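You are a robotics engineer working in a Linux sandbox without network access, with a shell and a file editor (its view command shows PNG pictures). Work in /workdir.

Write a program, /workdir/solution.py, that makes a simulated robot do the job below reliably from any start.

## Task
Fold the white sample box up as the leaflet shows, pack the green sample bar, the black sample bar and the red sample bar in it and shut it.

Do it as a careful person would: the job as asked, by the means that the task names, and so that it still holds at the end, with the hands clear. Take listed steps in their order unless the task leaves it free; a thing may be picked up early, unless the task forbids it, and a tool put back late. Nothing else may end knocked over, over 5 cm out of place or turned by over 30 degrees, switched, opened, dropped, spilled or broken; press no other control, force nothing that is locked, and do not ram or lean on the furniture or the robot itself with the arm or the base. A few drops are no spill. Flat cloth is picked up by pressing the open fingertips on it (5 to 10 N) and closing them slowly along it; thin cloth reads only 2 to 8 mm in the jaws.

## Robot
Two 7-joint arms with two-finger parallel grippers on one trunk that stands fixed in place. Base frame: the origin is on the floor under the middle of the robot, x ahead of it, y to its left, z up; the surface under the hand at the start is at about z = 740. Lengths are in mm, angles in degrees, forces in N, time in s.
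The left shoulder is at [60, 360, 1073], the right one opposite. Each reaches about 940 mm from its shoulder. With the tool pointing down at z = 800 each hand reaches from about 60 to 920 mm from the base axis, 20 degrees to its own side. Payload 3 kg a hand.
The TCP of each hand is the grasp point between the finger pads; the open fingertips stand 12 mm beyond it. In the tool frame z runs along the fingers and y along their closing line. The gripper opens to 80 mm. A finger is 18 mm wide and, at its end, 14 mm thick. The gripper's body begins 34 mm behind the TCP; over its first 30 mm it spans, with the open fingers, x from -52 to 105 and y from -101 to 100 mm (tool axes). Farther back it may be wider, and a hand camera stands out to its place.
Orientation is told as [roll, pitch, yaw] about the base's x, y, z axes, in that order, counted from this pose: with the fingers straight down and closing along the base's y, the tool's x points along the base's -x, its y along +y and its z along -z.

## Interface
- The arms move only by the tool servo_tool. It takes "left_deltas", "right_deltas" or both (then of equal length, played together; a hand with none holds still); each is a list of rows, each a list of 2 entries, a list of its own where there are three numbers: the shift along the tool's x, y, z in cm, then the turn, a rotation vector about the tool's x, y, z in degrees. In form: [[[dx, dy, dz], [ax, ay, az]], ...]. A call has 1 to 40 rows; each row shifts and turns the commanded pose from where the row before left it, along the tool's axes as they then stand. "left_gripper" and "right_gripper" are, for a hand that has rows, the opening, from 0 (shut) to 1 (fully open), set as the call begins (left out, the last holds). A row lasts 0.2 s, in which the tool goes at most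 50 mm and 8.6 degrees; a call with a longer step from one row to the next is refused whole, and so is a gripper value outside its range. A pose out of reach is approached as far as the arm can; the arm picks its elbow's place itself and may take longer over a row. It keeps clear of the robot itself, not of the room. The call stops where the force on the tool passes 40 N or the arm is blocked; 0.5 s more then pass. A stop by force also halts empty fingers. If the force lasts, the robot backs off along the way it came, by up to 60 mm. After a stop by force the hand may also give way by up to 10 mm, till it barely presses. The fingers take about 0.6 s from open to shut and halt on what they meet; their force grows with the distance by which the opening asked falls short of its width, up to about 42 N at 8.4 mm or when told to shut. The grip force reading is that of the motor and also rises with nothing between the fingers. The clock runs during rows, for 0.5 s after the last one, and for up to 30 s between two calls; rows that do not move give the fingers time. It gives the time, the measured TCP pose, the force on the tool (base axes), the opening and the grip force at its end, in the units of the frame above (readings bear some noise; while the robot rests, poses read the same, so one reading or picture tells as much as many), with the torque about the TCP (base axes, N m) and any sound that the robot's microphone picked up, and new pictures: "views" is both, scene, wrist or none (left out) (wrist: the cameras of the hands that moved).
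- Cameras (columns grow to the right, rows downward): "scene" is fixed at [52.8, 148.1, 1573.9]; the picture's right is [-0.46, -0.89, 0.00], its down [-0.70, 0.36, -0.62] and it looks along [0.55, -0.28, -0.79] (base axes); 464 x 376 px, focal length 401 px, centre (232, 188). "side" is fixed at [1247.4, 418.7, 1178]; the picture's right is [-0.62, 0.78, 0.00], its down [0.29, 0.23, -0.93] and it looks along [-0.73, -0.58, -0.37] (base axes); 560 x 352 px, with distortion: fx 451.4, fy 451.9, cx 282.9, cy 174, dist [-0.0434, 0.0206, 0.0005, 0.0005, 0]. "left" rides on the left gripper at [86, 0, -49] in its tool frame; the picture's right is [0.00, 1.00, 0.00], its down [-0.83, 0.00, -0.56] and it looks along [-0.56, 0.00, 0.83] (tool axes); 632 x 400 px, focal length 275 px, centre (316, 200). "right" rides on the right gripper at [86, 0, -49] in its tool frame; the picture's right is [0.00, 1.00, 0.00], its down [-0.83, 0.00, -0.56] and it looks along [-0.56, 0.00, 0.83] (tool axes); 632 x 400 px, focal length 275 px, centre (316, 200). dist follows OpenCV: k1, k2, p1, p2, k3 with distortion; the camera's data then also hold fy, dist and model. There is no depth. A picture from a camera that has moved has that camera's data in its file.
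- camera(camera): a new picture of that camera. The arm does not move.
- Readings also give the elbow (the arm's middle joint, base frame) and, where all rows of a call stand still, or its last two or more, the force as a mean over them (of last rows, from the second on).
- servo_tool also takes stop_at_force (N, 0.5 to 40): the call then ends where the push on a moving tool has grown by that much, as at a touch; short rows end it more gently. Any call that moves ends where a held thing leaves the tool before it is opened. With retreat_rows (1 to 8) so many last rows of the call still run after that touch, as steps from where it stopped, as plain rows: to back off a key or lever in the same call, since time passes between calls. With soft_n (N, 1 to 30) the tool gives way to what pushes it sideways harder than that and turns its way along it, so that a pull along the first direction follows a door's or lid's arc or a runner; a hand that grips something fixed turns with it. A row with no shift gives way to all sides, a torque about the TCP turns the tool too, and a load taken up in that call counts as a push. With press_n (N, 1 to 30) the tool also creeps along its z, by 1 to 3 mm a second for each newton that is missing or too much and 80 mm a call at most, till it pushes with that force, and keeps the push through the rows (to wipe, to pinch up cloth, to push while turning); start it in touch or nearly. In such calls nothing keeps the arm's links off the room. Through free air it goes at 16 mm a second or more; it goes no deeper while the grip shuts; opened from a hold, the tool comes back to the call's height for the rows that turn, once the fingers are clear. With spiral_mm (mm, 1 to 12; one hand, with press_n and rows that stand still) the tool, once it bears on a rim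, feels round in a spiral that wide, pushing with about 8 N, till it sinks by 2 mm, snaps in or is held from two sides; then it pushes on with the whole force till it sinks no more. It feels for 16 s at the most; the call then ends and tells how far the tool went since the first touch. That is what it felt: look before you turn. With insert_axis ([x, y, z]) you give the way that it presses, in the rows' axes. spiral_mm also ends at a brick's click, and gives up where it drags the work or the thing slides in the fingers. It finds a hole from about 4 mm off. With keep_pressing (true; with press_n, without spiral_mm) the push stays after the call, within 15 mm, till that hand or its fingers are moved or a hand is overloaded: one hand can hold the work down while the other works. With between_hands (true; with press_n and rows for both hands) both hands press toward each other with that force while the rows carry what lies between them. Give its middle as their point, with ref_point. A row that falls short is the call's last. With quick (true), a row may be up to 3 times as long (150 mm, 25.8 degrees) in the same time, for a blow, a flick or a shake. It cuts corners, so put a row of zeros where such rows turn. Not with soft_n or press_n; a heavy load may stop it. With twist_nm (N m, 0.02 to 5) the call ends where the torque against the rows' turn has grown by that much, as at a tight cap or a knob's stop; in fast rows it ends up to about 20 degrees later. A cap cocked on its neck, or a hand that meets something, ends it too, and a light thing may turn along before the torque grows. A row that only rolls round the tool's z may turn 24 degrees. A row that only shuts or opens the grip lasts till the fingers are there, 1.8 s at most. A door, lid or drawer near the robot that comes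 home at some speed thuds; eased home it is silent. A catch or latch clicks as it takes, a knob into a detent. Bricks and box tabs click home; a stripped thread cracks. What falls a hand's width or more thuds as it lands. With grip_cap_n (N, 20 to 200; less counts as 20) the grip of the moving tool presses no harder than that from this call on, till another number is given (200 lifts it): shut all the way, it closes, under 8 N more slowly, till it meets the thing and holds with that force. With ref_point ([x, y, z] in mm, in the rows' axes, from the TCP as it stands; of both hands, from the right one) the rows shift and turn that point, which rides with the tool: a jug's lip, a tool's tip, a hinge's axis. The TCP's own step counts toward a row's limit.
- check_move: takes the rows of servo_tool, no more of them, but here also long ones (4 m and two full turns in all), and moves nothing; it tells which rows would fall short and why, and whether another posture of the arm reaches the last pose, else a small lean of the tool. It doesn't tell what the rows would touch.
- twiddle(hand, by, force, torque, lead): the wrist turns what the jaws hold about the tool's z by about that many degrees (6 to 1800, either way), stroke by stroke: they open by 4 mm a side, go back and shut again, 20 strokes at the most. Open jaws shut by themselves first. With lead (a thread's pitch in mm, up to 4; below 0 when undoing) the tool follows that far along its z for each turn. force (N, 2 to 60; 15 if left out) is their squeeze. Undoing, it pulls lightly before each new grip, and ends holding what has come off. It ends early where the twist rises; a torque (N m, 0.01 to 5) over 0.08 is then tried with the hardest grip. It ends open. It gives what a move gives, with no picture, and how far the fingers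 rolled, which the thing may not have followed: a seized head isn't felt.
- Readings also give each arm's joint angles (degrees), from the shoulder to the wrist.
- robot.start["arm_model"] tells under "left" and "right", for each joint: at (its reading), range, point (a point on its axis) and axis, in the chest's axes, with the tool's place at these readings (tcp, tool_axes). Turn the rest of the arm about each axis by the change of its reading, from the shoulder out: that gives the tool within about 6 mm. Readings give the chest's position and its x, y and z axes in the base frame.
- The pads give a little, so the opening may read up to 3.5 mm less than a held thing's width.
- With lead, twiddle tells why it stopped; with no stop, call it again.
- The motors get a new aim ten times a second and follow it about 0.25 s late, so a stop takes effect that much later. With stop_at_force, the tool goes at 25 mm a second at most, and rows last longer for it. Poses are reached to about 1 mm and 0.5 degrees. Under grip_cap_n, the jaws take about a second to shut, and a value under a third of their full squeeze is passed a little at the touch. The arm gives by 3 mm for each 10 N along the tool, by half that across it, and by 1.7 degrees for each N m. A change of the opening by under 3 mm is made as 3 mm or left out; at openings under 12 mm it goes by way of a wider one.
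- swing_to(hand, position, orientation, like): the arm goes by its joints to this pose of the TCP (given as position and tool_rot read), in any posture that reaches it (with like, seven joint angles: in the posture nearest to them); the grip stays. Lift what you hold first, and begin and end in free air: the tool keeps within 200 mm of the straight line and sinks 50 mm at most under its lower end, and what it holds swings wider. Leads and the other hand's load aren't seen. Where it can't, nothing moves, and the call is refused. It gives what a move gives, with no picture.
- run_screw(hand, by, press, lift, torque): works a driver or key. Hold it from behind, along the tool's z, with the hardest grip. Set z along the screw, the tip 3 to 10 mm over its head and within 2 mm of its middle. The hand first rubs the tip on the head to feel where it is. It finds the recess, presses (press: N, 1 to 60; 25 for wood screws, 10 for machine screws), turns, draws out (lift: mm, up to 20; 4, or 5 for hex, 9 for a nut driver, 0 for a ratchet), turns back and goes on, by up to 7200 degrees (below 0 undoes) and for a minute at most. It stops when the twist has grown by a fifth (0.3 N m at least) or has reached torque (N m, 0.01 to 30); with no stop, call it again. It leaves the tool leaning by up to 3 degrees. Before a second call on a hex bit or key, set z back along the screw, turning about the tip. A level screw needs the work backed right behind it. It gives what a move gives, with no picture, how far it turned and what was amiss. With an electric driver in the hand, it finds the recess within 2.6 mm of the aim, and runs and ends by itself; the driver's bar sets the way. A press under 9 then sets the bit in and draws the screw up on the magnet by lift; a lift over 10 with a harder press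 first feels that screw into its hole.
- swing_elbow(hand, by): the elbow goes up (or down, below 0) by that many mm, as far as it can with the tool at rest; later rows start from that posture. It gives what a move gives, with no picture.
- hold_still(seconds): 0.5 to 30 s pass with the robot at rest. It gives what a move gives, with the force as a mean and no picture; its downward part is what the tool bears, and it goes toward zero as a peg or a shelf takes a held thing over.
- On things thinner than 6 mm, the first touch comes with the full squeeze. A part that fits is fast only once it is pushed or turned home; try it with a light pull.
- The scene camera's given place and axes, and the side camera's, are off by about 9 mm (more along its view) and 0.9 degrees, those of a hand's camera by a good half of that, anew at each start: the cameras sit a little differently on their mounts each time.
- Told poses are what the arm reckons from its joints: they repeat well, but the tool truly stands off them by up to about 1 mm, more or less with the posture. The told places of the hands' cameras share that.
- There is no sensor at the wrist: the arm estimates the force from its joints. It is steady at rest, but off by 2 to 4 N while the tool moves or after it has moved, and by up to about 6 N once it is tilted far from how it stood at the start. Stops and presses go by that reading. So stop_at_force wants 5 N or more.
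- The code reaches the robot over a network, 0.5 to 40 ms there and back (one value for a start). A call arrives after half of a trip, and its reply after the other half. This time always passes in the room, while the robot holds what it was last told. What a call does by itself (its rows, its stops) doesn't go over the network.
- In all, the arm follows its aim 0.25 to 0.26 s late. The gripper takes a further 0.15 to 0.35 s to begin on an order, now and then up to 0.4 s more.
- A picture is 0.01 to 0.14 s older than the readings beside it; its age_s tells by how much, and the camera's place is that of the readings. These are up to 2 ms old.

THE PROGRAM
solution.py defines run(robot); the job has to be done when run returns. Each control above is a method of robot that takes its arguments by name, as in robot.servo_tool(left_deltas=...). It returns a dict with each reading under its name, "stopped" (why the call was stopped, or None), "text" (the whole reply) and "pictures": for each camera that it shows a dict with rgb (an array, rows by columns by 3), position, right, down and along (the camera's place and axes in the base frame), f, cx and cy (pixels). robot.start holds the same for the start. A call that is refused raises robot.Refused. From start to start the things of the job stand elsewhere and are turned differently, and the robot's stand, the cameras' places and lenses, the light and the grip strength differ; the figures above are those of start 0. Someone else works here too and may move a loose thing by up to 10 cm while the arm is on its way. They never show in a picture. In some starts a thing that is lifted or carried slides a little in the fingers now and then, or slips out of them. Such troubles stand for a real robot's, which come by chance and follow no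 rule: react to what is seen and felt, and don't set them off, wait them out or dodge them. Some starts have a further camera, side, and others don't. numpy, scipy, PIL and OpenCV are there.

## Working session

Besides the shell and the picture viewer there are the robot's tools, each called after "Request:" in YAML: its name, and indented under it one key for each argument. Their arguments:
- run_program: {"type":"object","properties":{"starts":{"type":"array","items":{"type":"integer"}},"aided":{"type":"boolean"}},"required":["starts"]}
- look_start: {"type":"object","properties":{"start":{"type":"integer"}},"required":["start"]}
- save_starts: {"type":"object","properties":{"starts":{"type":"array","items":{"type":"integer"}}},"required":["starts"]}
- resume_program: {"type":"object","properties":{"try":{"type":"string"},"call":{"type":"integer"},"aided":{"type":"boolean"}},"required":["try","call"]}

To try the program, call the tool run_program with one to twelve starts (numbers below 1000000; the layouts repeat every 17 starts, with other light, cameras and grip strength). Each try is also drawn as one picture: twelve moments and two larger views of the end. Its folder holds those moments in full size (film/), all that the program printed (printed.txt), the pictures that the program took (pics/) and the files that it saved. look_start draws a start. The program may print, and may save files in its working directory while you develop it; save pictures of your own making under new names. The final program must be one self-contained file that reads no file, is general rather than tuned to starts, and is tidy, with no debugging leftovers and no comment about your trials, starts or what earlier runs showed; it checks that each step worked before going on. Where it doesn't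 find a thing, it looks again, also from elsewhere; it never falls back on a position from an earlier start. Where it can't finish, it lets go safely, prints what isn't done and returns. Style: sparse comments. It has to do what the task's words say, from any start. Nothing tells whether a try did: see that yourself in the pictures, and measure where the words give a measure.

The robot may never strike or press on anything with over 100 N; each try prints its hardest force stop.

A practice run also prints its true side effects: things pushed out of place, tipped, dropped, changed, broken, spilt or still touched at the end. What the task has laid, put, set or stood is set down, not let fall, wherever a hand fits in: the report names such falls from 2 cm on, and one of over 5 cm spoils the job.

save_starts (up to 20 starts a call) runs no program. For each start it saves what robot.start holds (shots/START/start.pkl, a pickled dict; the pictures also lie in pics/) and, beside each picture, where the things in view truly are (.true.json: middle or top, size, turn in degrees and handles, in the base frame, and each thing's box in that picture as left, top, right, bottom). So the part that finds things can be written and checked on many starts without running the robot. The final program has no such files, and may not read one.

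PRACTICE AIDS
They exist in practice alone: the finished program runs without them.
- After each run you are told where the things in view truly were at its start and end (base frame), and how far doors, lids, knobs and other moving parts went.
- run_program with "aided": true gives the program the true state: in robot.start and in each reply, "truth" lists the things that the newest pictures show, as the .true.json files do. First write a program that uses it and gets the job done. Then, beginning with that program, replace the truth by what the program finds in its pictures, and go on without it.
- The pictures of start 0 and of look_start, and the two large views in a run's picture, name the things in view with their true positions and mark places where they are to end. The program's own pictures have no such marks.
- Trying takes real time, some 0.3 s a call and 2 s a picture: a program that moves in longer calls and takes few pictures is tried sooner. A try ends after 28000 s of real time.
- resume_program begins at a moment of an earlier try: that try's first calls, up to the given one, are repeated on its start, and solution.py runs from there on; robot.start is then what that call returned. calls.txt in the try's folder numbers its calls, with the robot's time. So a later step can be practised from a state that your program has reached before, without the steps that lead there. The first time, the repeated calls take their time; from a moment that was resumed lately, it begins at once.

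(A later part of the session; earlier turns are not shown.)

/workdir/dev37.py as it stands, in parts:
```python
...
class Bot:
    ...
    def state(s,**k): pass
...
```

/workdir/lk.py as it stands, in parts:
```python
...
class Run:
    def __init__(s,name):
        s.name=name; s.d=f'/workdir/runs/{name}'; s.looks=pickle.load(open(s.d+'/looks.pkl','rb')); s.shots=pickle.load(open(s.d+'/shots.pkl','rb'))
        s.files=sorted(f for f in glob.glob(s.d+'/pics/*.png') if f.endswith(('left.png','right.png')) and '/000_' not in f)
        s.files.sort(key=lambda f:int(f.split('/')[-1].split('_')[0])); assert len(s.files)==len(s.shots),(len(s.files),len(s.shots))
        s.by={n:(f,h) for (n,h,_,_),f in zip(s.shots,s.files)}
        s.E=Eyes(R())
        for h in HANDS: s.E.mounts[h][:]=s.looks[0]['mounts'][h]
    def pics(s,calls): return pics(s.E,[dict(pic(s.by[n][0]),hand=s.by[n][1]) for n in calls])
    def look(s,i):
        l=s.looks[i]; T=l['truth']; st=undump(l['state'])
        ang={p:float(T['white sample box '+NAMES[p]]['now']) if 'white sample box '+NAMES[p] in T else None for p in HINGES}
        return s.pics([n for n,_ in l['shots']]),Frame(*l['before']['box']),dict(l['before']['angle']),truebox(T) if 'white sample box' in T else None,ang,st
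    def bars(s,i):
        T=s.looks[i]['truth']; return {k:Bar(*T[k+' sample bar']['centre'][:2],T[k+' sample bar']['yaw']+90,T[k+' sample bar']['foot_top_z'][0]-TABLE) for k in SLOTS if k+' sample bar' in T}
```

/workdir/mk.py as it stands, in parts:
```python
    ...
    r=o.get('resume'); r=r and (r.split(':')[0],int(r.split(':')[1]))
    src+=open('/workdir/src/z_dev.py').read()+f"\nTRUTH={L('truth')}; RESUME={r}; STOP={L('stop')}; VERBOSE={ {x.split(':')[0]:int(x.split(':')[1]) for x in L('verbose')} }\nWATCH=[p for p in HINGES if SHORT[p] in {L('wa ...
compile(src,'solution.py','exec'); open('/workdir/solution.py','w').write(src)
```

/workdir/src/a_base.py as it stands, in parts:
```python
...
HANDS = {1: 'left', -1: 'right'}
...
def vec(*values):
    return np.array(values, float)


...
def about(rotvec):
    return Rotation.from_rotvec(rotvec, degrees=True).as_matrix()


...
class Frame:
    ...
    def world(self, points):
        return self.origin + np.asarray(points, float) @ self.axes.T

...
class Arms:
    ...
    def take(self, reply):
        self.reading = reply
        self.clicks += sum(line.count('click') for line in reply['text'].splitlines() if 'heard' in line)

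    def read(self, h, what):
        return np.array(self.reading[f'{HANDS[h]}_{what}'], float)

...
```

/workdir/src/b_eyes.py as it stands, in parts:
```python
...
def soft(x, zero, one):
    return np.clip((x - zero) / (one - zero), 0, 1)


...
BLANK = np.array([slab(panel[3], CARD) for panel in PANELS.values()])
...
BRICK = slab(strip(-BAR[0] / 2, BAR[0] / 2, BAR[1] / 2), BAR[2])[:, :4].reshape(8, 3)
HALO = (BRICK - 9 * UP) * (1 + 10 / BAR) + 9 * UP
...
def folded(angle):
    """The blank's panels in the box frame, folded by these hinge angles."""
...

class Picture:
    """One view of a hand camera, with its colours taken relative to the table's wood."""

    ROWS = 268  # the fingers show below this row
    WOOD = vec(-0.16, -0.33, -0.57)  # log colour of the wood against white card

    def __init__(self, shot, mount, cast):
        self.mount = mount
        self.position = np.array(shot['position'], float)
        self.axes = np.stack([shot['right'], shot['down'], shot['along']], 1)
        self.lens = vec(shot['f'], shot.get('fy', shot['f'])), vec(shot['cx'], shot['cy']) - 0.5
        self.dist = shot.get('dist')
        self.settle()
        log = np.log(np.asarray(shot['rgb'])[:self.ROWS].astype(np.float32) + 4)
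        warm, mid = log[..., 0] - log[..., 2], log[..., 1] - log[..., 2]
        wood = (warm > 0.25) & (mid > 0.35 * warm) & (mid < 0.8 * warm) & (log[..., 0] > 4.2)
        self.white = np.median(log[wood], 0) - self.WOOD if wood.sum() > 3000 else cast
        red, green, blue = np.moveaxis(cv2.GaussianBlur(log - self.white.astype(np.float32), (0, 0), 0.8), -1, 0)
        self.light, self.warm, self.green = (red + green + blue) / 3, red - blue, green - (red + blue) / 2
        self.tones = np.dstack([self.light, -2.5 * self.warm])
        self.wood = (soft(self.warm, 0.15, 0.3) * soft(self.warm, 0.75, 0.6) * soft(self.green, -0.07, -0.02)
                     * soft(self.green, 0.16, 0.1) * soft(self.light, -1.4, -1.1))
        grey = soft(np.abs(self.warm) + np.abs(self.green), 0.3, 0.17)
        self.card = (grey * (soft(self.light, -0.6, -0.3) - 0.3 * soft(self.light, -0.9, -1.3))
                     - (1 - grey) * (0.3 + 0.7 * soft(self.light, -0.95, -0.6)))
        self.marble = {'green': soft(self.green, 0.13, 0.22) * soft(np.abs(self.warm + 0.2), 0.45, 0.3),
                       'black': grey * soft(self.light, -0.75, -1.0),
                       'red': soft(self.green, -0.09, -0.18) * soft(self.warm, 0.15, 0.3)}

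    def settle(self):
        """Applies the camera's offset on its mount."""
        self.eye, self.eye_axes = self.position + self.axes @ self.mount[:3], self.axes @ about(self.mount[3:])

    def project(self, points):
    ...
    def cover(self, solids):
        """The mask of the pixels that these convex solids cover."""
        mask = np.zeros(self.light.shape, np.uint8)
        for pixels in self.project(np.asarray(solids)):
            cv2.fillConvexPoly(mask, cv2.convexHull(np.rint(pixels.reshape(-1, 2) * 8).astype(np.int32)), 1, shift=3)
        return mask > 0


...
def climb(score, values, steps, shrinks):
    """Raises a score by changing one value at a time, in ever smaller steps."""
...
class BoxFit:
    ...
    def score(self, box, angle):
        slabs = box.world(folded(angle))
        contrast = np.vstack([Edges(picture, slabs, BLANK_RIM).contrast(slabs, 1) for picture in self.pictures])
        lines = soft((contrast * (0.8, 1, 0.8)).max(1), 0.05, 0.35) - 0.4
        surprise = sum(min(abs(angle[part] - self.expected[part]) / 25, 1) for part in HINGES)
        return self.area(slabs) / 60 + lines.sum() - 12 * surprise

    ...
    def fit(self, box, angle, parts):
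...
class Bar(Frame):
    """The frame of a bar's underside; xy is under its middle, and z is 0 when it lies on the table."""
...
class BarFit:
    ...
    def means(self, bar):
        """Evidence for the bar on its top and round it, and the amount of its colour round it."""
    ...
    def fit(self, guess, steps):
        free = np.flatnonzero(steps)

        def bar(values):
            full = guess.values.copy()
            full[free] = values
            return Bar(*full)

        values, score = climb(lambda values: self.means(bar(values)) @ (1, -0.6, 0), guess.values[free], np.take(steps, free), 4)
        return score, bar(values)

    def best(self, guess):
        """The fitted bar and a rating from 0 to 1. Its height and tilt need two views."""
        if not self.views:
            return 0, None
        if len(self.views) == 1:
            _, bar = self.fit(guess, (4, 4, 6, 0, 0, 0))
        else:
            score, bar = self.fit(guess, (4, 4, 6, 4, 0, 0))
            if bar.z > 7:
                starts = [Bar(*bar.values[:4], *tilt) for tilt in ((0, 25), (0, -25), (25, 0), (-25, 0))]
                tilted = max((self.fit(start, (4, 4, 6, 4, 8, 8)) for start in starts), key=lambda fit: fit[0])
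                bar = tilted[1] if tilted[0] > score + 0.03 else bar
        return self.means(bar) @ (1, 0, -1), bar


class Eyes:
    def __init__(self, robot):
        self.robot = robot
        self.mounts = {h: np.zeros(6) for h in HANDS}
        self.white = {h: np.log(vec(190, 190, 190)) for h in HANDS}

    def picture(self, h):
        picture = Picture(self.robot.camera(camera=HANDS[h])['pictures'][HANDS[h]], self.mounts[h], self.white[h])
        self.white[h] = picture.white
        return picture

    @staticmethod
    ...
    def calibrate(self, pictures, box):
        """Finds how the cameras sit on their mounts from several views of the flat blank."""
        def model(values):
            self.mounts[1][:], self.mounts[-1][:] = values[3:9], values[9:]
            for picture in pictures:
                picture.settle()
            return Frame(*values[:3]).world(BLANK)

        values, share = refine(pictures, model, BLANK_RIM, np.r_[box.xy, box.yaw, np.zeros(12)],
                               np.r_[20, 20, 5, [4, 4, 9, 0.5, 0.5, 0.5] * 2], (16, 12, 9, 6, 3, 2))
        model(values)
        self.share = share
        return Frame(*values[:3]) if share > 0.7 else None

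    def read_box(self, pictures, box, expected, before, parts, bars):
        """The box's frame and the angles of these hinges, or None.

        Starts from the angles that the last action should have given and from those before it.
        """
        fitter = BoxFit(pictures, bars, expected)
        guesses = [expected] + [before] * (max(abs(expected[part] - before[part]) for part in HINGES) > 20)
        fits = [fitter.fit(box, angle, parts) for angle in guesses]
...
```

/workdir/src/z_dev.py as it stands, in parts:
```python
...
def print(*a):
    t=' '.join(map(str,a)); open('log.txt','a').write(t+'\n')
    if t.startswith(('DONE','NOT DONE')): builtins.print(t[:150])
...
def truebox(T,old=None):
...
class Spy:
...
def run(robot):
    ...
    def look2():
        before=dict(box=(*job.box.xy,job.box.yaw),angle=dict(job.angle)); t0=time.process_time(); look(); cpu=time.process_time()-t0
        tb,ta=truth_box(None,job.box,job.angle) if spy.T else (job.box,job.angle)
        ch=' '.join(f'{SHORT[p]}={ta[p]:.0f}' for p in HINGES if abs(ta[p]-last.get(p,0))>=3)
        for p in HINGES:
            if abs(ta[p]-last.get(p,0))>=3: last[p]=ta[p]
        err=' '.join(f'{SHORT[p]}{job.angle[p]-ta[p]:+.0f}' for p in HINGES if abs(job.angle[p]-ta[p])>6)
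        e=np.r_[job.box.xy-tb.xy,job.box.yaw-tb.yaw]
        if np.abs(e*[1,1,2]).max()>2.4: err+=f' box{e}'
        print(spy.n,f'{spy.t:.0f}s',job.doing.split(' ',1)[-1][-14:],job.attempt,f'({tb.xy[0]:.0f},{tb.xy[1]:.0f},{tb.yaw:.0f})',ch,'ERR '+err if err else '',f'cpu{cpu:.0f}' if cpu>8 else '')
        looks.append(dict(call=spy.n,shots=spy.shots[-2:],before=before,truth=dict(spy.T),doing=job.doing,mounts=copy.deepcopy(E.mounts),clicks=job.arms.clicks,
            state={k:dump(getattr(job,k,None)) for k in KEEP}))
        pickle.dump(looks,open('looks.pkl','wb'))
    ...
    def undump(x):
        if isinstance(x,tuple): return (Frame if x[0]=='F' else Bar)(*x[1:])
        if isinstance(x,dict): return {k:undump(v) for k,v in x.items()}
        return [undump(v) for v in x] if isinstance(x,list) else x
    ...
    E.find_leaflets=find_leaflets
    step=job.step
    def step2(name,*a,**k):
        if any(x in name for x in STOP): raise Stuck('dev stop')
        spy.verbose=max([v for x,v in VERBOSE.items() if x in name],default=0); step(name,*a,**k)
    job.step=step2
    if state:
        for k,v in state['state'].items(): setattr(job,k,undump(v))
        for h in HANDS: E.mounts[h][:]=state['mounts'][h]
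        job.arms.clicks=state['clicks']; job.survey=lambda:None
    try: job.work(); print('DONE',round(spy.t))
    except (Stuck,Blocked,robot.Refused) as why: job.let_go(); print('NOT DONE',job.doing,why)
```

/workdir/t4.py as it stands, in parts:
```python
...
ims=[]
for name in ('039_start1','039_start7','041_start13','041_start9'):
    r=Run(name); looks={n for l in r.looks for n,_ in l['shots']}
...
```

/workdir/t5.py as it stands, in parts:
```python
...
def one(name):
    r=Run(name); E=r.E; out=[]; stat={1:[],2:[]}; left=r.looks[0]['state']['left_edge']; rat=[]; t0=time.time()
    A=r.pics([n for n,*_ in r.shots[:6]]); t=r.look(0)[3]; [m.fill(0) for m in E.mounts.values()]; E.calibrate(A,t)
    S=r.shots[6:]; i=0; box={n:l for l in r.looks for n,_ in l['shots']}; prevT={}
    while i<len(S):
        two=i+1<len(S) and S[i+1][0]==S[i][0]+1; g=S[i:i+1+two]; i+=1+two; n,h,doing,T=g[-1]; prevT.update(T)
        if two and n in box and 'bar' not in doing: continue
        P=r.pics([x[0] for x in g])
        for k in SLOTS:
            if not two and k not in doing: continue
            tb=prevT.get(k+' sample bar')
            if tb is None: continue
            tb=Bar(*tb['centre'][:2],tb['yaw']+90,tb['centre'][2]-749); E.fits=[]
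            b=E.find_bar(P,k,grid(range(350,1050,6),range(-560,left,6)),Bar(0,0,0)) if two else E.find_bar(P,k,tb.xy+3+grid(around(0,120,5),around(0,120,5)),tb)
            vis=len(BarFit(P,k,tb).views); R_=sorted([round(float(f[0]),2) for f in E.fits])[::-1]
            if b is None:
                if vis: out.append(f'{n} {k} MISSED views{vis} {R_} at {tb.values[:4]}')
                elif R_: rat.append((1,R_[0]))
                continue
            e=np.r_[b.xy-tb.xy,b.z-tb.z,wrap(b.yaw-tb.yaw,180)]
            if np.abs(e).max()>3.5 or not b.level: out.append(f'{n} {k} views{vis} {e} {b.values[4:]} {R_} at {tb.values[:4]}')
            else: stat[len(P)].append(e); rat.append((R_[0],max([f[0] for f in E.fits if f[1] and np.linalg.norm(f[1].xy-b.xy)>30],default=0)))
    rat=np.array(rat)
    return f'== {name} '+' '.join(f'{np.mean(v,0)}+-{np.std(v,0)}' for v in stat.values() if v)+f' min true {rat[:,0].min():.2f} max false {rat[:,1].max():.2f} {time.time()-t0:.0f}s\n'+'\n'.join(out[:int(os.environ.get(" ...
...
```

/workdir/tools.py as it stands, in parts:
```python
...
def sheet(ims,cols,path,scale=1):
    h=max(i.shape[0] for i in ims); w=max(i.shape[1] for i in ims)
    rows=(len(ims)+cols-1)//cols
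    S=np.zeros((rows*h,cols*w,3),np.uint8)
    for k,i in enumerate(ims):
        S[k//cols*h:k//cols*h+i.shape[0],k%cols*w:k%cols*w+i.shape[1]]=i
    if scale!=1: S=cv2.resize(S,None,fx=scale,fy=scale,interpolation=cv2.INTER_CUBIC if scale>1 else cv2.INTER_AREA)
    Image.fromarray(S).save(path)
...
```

```bash
cd /workdir && python - <<'EOF'
from lk import *
ims=[]
for name,n in (('039_start7',363),('041_start13',328),('039_start1',370)):
    r=Run(name); P=r.pics([n-1,n])
    for p in P:
        m=np.dstack([p.marble['black'],p.wood*.5,soft(p.warm,0.1,-0.1)*p.marble['black']]); ims+=[p.rgb[:268,150:],(m[:,150:]*255).astype(np.uint8)]
    T=r.looks[[l['call'] for l in r.looks].index(n)]['truth']
sheet(ims,4,'v/a.png',.8)
for name in ('039_start7','041_start13','039_start1','041_start9'):
    r=Run(name); i=len(r.looks)-3; P=r.look(i)[0]; b=r.bars(i)['black']
    for p in P:
        m=p.cover([b.world(BRICK[4:]*[.9,.8,1])]); print(name,*[np.percentile(x[m],(10,50,90)).round(2).tolist() for x in (p.light.astype(float),p.warm.astype(float))])
EOF
```

```text
039_start7 [-1.56, -1.45, -1.07] [-0.11, -0.09, -0.05]
039_start7 [-1.56, -1.35, -0.93] [-0.1, -0.07, -0.05]
041_start13 [-1.23, -1.16, -0.84] [-0.18, -0.16, -0.13]
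041_start13 [-1.53, -1.33, -0.88] [-0.17, -0.13, -0.09]
039_start1 [-1.23, -1.16, -0.87] [-0.11, -0.1, -0.08]
039_start1 [-1.39, -1.25, -0.85] [-0.11, -0.09, -0.07]
041_start9 [-1.18, -1.09, -0.83] [-0.13, -0.1, -0.07]
041_start9 [-1.44, -1.24, -0.86] [-0.1, -0.07, -0.06]
```

View /workdir/v/a.png

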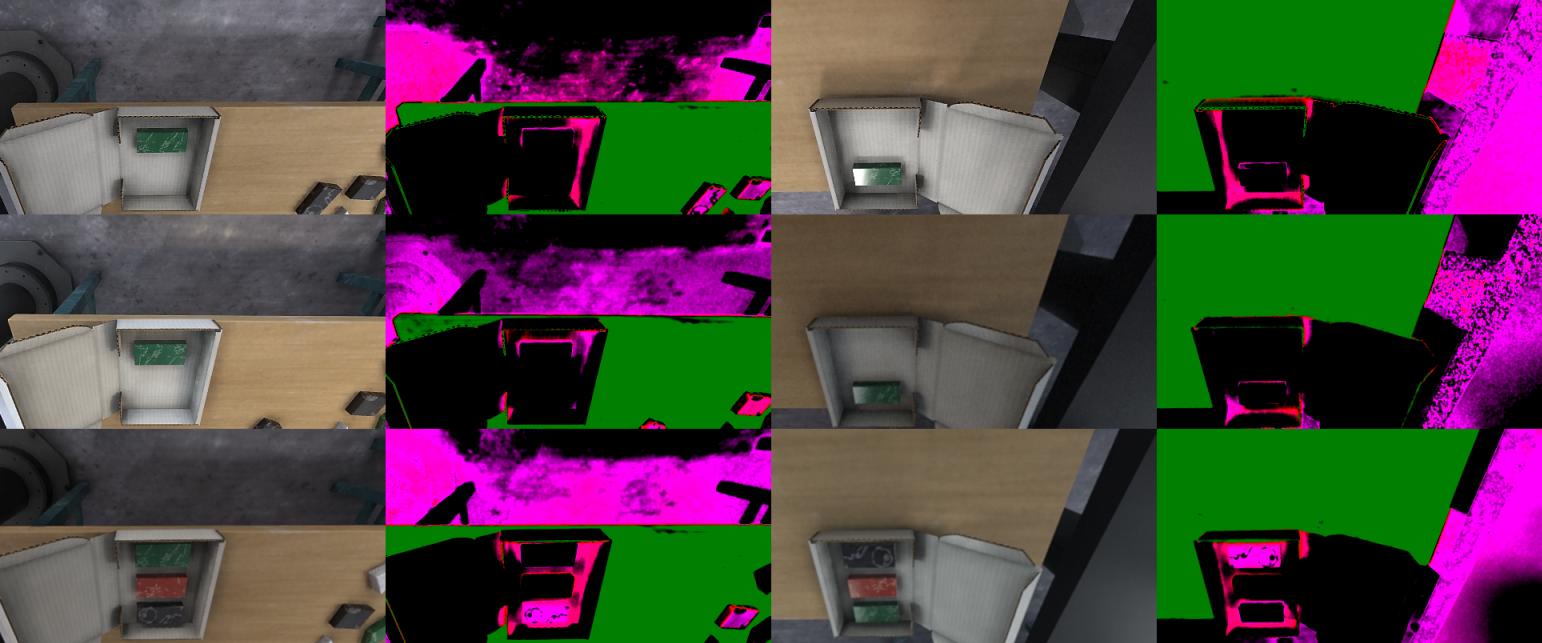

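```bash
cd /workdir && python - <<'EOF'
p='src/b_eyes.py'; s=open(p).read()
def rep(a,b):
    global s
    assert s.count(a)==1,(a,s.count(a)); s=s.replace(a,b)
rep("""    WOOD = vec(-0.16, -0.33, -0.57)  # log colour of the wood against white card

    def __init__(self, shot, mount, cast):
        self.mount = mount
""","""
    def __init__(self, shot, camera):
        self.camera = camera
""")
rep("""        self.white = np.median(log[wood], 0) - self.WOOD if wood.sum() > 3000 else cast
        red, green, blue = np.moveaxis(cv2.GaussianBlur(log - self.white.astype(np.float32), (0, 0), 0.8), -1, 0)
""","""        if wood.sum() > 3000:
            camera.white = np.median(log[wood], 0) - camera.wood
        self.colour = cv2.GaussianBlur(log - camera.white.astype(np.float32), (0, 0), 0.8)
        red, green, blue = np.moveaxis(self.colour, -1, 0)
""")
rep("""        self.eye, self.eye_axes = self.position + self.axes @ self.mount[:3], self.axes @ about(self.mount[3:])
""","""        self.eye = self.position + self.axes @ self.camera.mount[:3]
        self.eye_axes = self.axes @ about(self.camera.mount[3:])
""")
rep("class Picture:",'''class Camera:
    def __init__(self):
        self.mount = np.zeros(6)  # shift and turn from its told place
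        self.wood = vec(-0.16, -0.33, -0.57)  # log colour of the wood against white card
        self.white = np.log(vec(190, 190, 190))


class Picture:''')
rep("""        self.mounts = {h: np.zeros(6) for h in HANDS}
        self.white = {h: np.log(vec(190, 190, 190)) for h in HANDS}
""","""        self.cameras = {h: Camera() for h in HANDS}
""")
rep("""        picture = Picture(self.robot.camera(camera=HANDS[h])['pictures'][HANDS[h]], self.mounts[h], self.white[h])
        self.white[h] = picture.white
        return picture
""","""        return Picture(self.robot.camera(camera=HANDS[h])['pictures'][HANDS[h]], self.cameras[h])
""")
rep("self.mounts[1][:], self.mounts[-1][:] =","self.cameras[1].mount, self.cameras[-1].mount =")
rep("""        self.share = share
        return Frame(*values[:3]) if share > 0.7 else None
""","""        self.share = share
        if share < 0.7:
            return None
        box = Frame(*values[:3])
        for camera in self.cameras.values():
            tint = np.median(np.vstack([picture.colour[picture.cover(box.world(BLANK))]
                                        for picture in pictures if picture.camera is camera]), 0)
            camera.wood -= tint - tint.mean()
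        return box
""")
rep("sit on their mounts from","sit on their mounts and how they show white, from")
rep("grey * soft(self.light, -0.75, -1.0),","soft(np.abs(self.green), 0.16, 0.1) * soft(self.light, -0.55, -0.75) * soft(self.light + 5 * self.warm, -0.85, -1.2),")
rep("""        values, score = climb(lambda values: self.means(bar(values)) @ (1, -0.6, 0), guess.values[free], np.take(steps, free), 4)
        return score, bar(values)
""","""        def score(values):
            return self.means(bar(values)) @ (1, -0.6, 0) - np.abs(bar(values).values[4:]).max() // 50

        values, best = climb(score, guess.values[free], np.take(steps, free), 4)
        return best, bar(values)
""")
rep("""                bar = tilted[1] if tilted[0] > score + 0.03 else bar
""","""                bar = tilted[1] if tilted[0] > score + 0.03 else bar
            else:
                _, bar = self.fit(Bar(*bar.values[:3]), (1, 1, 2, 0, 0, 0))
""")
open(p,'w').write(s)
p='src/z_dev.py'; s=open(p).read()
rep("mounts=copy.deepcopy(E.mounts)","cams={h:dict(copy.deepcopy(vars(c))) for h,c in E.cameras.items()}")
rep("for h in HANDS: E.mounts[h][:]=state['mounts'][h]","for h in HANDS: vars(E.cameras[h]).update(state['cams'][h])")
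open(p,'w').write(s)
p='lk.py'; s=open(p).read()
rep("        for h in HANDS: s.E.mounts[h][:]=s.looks[0]['mounts'][h]\n","        A=s.pics([n for n,*_ in s.shots[:6]]); s.E.calibrate(A,truebox(s.looks[0]['truth']) if s.looks[0]['truth'] else undump(s.looks[0]['state']['box']))\n")
open(p,'w').write(s)
EOF
sed -i '/m.fill(0)/d' t3.py t5.py; sed -i 's/b.z-tb.z,wrap/b.z-tb.z*(tb.z>4),wrap/' t5.py; N=5 python t5.py 041_start13 039_start1 041_start9 039_start7
```

```text
== 041_start13 [-0.6 -1.   0.  -0.3]+-[1.3 0.6 0.  0.8] [-0.4 -0.4  0.  -0.4]+-[0.6 1.  0.  0.4] min true 0.67 max false 0.49 12s
310 black views0 [-292.   175.     4.   -57.5] [28. 49.] [0.62, 0.55, 0.48, 0.31] at [887. -56. 251.   0.]
319 black views0 [-213.5  207.5    0.   -47.2] [22. 49.] [0.61, 0.47, 0.46, 0.3] at [808. -92. 249.   0.]
328 black views0 [-336.5  321.     6.    21.2] [-33.  12.] [0.54, 0.46, 0.37, 0.29] at [ 781. -111.  248.    0.]
359 black views2 [26.  -2.1  0.   0.2] [0. 0.] [0.65, 0.64, 0.31, 0.28] at [543.  -4.   0.   3.]
372 black views2 [25.8 -0.2  0.   0.8] [0. 0.] [0.63, 0.62, 0.43, 0.37] at [543.  -5.   0.   3.] (5)
== 039_start1 [-0.6 -0.9  0.   0.1]+-[1.  0.7 0.  0.3] [ 0.1 -1.   0.  -1.1]+-[1.3 0.6 0.  0.8] min true 0.68 max false 0.45 9s
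295 black views1 [ 42.5   7.    0.  -87. ] [0. 0.] [0.62, 0.6, 0.0, 0.0] at [ 852. -123.   87.    0.]
308 black views1 [-1.   3.   0.  -4.5] [0. 0.] [0.7, 0.64, 0.35, 0.13] at [ 852. -123.   87.    0.] (2)
== 041_start9 [0.8 0.  0.  0. ]+-[0.6 0.8 0.  0.4] [-0.3  0.2  0.  -0.6]+-[1.4 0.8 0.  0.7] min true 0.70 max false 0.53 8s
 (0)
== 039_start7 [ 0.6 -0.3  0.   0.2]+-[1.3 1.6 0.  0.5] [0.5 0.2 0.  0.1]+-[0.6 0.6 0.  0.7] min true 0.68 max false 0.44 19s
381 black MISSED views1 [0.33, 0.27, 0.2, 0.0] at [ 773. -103.  252.    0.] (1)
```

```bash
cd /workdir && python - <<'EOF'
from lk import *
for name in ('039_start7','041_start13','039_start1','041_start9'):
    r=Run(name); i=len(r.looks)-3; P,_,_,tb,ta,st=r.look(i); B=r.bars(i); b=B['black']
    for p in P:
        m=p.cover([b.world(BRICK[4:]*[.9,.8,1])]); c=p.cover(tb.world(folded(st['angle']))[:7])&~p.cover([x.world(HALO) for x in B.values()])&(p.light<-.65)&(p.warm<.2)
        f=lambda m:' '.join(str(np.percentile(x[m].astype(float),(10,50,90)).round(2).tolist()) for x in (p.light,p.warm))
        print(name[4:],p.camera.wood.round(2).tolist(),'bar',f(m),'shade',c.sum(),f(c))
EOF
```

```text
start7 [-0.16, -0.33, -0.57] bar [-1.56, -1.45, -1.08] [-0.11, -0.09, -0.06] shade 3562 [-1.31, -0.92, -0.72] [-0.0, 0.02, 0.05]
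start7 [-0.17, -0.33, -0.56] bar [-1.57, -1.36, -0.93] [-0.11, -0.09, -0.07] shade 5006 [-1.28, -0.87, -0.69] [-0.01, 0.01, 0.15]
start13 [-0.16, -0.32, -0.58] bar [-1.23, -1.16, -0.84] [-0.17, -0.15, -0.12] shade 2871 [-1.08, -0.86, -0.7] [-0.08, -0.06, 0.09]
start13 [-0.17, -0.32, -0.57] bar [-1.53, -1.33, -0.88] [-0.17, -0.13, -0.1] shade 3369 [-1.09, -0.84, -0.69] [-0.09, -0.05, 0.13]
start1 [-0.16, -0.33, -0.58] bar [-1.23, -1.16, -0.86] [-0.1, -0.09, -0.07] shade 3778 [-1.2, -0.88, -0.69] [-0.0, 0.01, 0.1]
start1 [-0.17, -0.33, -0.56] bar [-1.39, -1.25, -0.85] [-0.12, -0.1, -0.08] shade 2719 [-1.12, -0.86, -0.69] [-0.01, 0.0, 0.13]
start9 [-0.16, -0.33, -0.57] bar [-1.18, -1.09, -0.83] [-0.12, -0.1, -0.07] shade 3124 [-1.06, -0.81, -0.68] [-0.04, 0.0, 0.12]
start9 [-0.16, -0.33, -0.57] bar [-1.44, -1.24, -0.86] [-0.1, -0.08, -0.06] shade 2481 [-1.06, -0.8, -0.68] [-0.02, 0.01, 0.14]
```

```bash
cd /workdir && wc -l src/*.py && ls
```

```text
  231 src/a_base.py
  504 src/b_eyes.py
    4 src/b_stub.py
  631 src/c_job.py
  326 src/old_b_eyes.py
  121 src/z_dev.py
   11 src/z_survey.py
 1828 total
arm.py
dev37.py
dry.py
dry2.py
e.py
edges.json
edges.py
geo.py
last.sh
lg.sh
lib.py
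lk.py
mk.py
odd.sh
pics
runs
s1.py
shots
solution.py
src
start0
t1.py
t2.py
t3.py
t4.py
t5.py
tools.py
v
vt.py
```

```bash
cd /workdir && cat src/a_base.py
```

```text
"""Folds the white sample box, packs the three sample bars in it and shuts it.

Hands are +1 (left) and -1 (right). The box frame stands on the table under the middle of the
base, with u toward the front wall, v to the left and z up. Lengths are in mm, angles in degrees.
"""
import cv2
import numpy as np
from scipy.optimize import least_squares
from scipy.spatial.transform import Rotation

HANDS = {1: 'left', -1: 'right'}
TABLE = 740.0
REACH = 780
DOWN = np.diag([-1.0, 1.0, -1.0])
UP = np.array([0.0, 0.0, 1.0])
TIP = (0, 0, 12)
HAND = np.array([(x, y, z) for x in (-22, 22) for y in np.linspace(-102, 102, 7) for z in (-34, -110)]
                + [(x, y, z) for x in (-52, 70, 112) for y in (-20, 20) for z in (-45, -88)])  # body and camera

CARD = 3.0
BASE_U, BASE_V, WALL = 76.5, 96.5, 43.5
LID, LID_V, WING, FLAP = 142.5, 92.0, 35.5, 36.0
BAR = np.array([85.0, 40.0, 18.0])
LOCKED = {'front': 89.5, 'top': 81, 'inner': 98, ('side', 1): 89, ('side', -1): 89, ('ear', 1, 1): 90, ('ear', -1, 1): 90}
SLOTS = {'green': 41, 'black': -41, 'red': 0}


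class Blocked(Exception):
    """A move did not go as planned; the step is tried again after a new look."""


class Stuck(Exception):
    """The job cannot be finished."""


def vec(*values):
    return np.array(values, float)


def cs(angle):
    return np.cos(np.radians(angle)), np.sin(np.radians(angle))


def rx(angle):
    c, s = cs(angle)
    return np.array([[1, 0, 0], [0, c, -s], [0, s, c]])


def ry(angle):
    c, s = cs(angle)
    return np.array([[c, 0, s], [0, 1, 0], [-s, 0, c]])


def rz(angle):
    c, s = cs(angle)
    return np.array([[c, -s, 0], [s, c, 0], [0, 0, 1]])


def about(rotvec):
    return Rotation.from_rotvec(rotvec, degrees=True).as_matrix()


def rotvec_of(matrix):
    return Rotation.from_matrix(matrix).as_rotvec(degrees=True)


def bearing(d):
    return np.degrees(np.arctan2(d[1], d[0]))


def wrap(angle, period=360):
    return (angle + period / 2) % period - period / 2


def sideways(h, lean=0):
    """Fingers closing along u, the camera on the hand's own side, leaning out to that side."""
    return rx(-h * lean) @ rz(-90 * h)


def shoulder(h):
    return vec(60, 360 * h)


class Frame:
    def __init__(self, x=0.0, y=0.0, yaw=0.0, z=0.0):
        self.xy, self.yaw, self.z = vec(x, y), yaw, z
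        self.origin, self.axes = vec(x, y, TABLE + z), rz(yaw)

    def world(self, points):
        return self.origin + np.asarray(points, float) @ self.axes.T

    def local(self, points):
        return (np.asarray(points, float) - self.origin) @ self.axes

    def pose(self, point, turn=np.eye(3), at=TIP):
        """The TCP pose that puts the tool's point `at` on `point`, turned from straight down."""
        axes = self.axes @ turn @ DOWN
        return self.world(point) - axes @ vec(*at), axes

    def toward(self, other, t):
        return Frame(*(self.xy + (other.xy - self.xy) * t), self.yaw + wrap(other.yaw - self.yaw) * t)


ROOM = Frame()


def shifted(pose, by):
    return pose[0] + by, pose[1]


class Arms:
    """Turns poses into servo rows and keeps track of where each hand has been sent."""

    def __init__(self, robot):
        self.robot = robot
        self.reading = robot.start
        self.clicks = 0
        self.sync()

    def take(self, reply):
        self.reading = reply
        self.clicks += sum(line.count('click') for line in reply['text'].splitlines() if 'heard' in line)

    def read(self, h, what):
        return np.array(self.reading[f'{HANDS[h]}_{what}'], float)

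    def pose(self, h):
        turn = Rotation.from_euler('xyz', self.read(h, 'tool_rot'), degrees=True)
        return self.read(h, 'position'), turn.as_matrix() @ DOWN

    def tip(self, h):
        position, axes = self.pose(h)
        return position + axes @ TIP

    def sync(self):
        self.aim = {h: self.pose(h) for h in HANDS}

    @staticmethod
    def yaw_and_lean(h, axes):
        """Splits an orientation into a yaw within the wrist's range and the lean left over."""
        _, _, z, w = Rotation.from_matrix(axes @ DOWN).as_quat()
        yaw = wrap(2 * bearing((w, z)) + 65 * h) - 65 * h
        return yaw, rotvec_of(axes @ DOWN @ rz(-yaw))

    def between(self, h, a, b, t):
        (yaw_a, lean_a), (yaw_b, lean_b) = self.yaw_and_lean(h, a[1]), self.yaw_and_lean(h, b[1])
        turn = about(lean_a + (lean_b - lean_a) * t) @ rz(yaw_a + (yaw_b - yaw_a) * t)
        return a[0] + (b[0] - a[0]) * t, turn @ DOWN

    def rows_needed(self, h, a, b, step):
        (yaw_a, lean_a), (yaw_b, lean_b) = self.yaw_and_lean(h, a[1]), self.yaw_and_lean(h, b[1])
        turn = abs(yaw_b - yaw_a) + np.linalg.norm(lean_b - lean_a)
        return int(np.ceil(max(np.linalg.norm(b[0] - a[0]) / step, turn / 8, 0.5)))

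    def move(self, ways, step=40, grip=None, rest=0, guard=None, feel=None):
        """Takes each hand through its poses, in step with the other.

        A push of more than `guard` newtons raises Blocked; one of `feel` ends the move and
        returns True.
        """
        paths = {h: [self.aim[h]] for h in ways}
        for i in range(max(map(len, ways.values()))):
            legs = {h: (paths[h][-1], way[min(i, len(way) - 1)]) for h, way in ways.items()}
            n = max(self.rows_needed(h, *leg, step) for h, leg in legs.items())
            for h, leg in legs.items():
                paths[h] += [self.between(h, *leg, (k + 1) / n) for k in range(n)]
        for path in paths.values():
            path += path[-1:] * rest
        for i in range(0, len(path) - 1, 40):
            if self.servo({h: p[i:i + 41] for h, p in paths.items()}, grip, guard or feel):
                if feel and 'left the tool' not in self.reading['stopped']:
                    return True
                raise Blocked(self.reading['stopped'])
        return False

    def servo(self, paths, grip, limit):
        order = {'stop_at_force': limit} if limit else {}
        for h, path in paths.items():
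            order[f'{HANDS[h]}_deltas'] = [[((q - p) @ a / 10).tolist(), rotvec_of(a.T @ b).tolist()]
                                           for (p, a), (q, b) in zip(path, path[1:])]
            if grip is not None:
                order[f'{HANDS[h]}_gripper'] = grip / 80
        self.take(self.robot.servo_tool(**order))
        self.aim.update({h: path[-1] for h, path in paths.items()})
        if self.reading['stopped']:
            self.sync()
            return True
        if 'out of reach' in self.reading['text']:
            self.sync()
            raise Blocked('out of reach')
        return False

    def go(self, h, *poses, **how):
        return self.move({h: poses}, **how)

    def grip(self, h, width, rest=4):
        self.go(h, self.aim[h], grip=width, rest=rest)
        return float(self.read(h, 'grip_width'))

    def wait(self, seconds):
        self.take(self.robot.hold_still(seconds=seconds))

    def lean(self, directions, force, first, limit):
        """Advances each hand till it pushes with `force`. Returns how far they went, or None."""
        start = {h: (self.aim[h], self.read(h, 'ft_force')) for h in directions}
        gone = dict.fromkeys(directions, float(first))
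        while max(gone.values()) <= limit:
            self.move({h: [shifted(start[h][0], d * gone[h])] for h, d in directions.items()}, step=5, rest=2)
            push = {h: (start[h][1] - self.read(h, 'ft_force')) @ d for h, d in directions.items()}
            weak = [h for h in directions if push[h] < force - 2.5]
            if not weak:
                return max(gone.values())
            for h in weak:
                gone[h] += 2.5 if push[h] < 4 else np.clip((force - push[h]) / 3, 1, 4)
        return None

    def raised(self, h, height):
        position, axes = self.aim[h]
        return shifted((position, axes), UP * max(0, TABLE + height - (position + axes @ TIP)[2]))

    def straighten(self, h):
        """Brings an arm whose elbow has wandered back to the posture with the elbow up."""
        position, axes = self.pose(h)
        heading = bearing((position - axes[:, 2] * 207)[:2] - shoulder(h))
        like = [-h * heading, 25, 0, 115, 0, 45, h * (self.yaw_and_lean(h, axes)[0] - heading)]
        if np.abs(self.read(h, 'joint angles') - like)[[0, 2, 4]].max() > 15:
            try:
                self.take(self.robot.swing_to(hand=HANDS[h], position=position.tolist(), like=list(map(float, like)),
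                                              orientation=self.read(h, 'tool_rot').tolist()))
            except self.robot.Refused:
                self.take(self.robot.swing_elbow(hand=HANDS[h], by=250))
```

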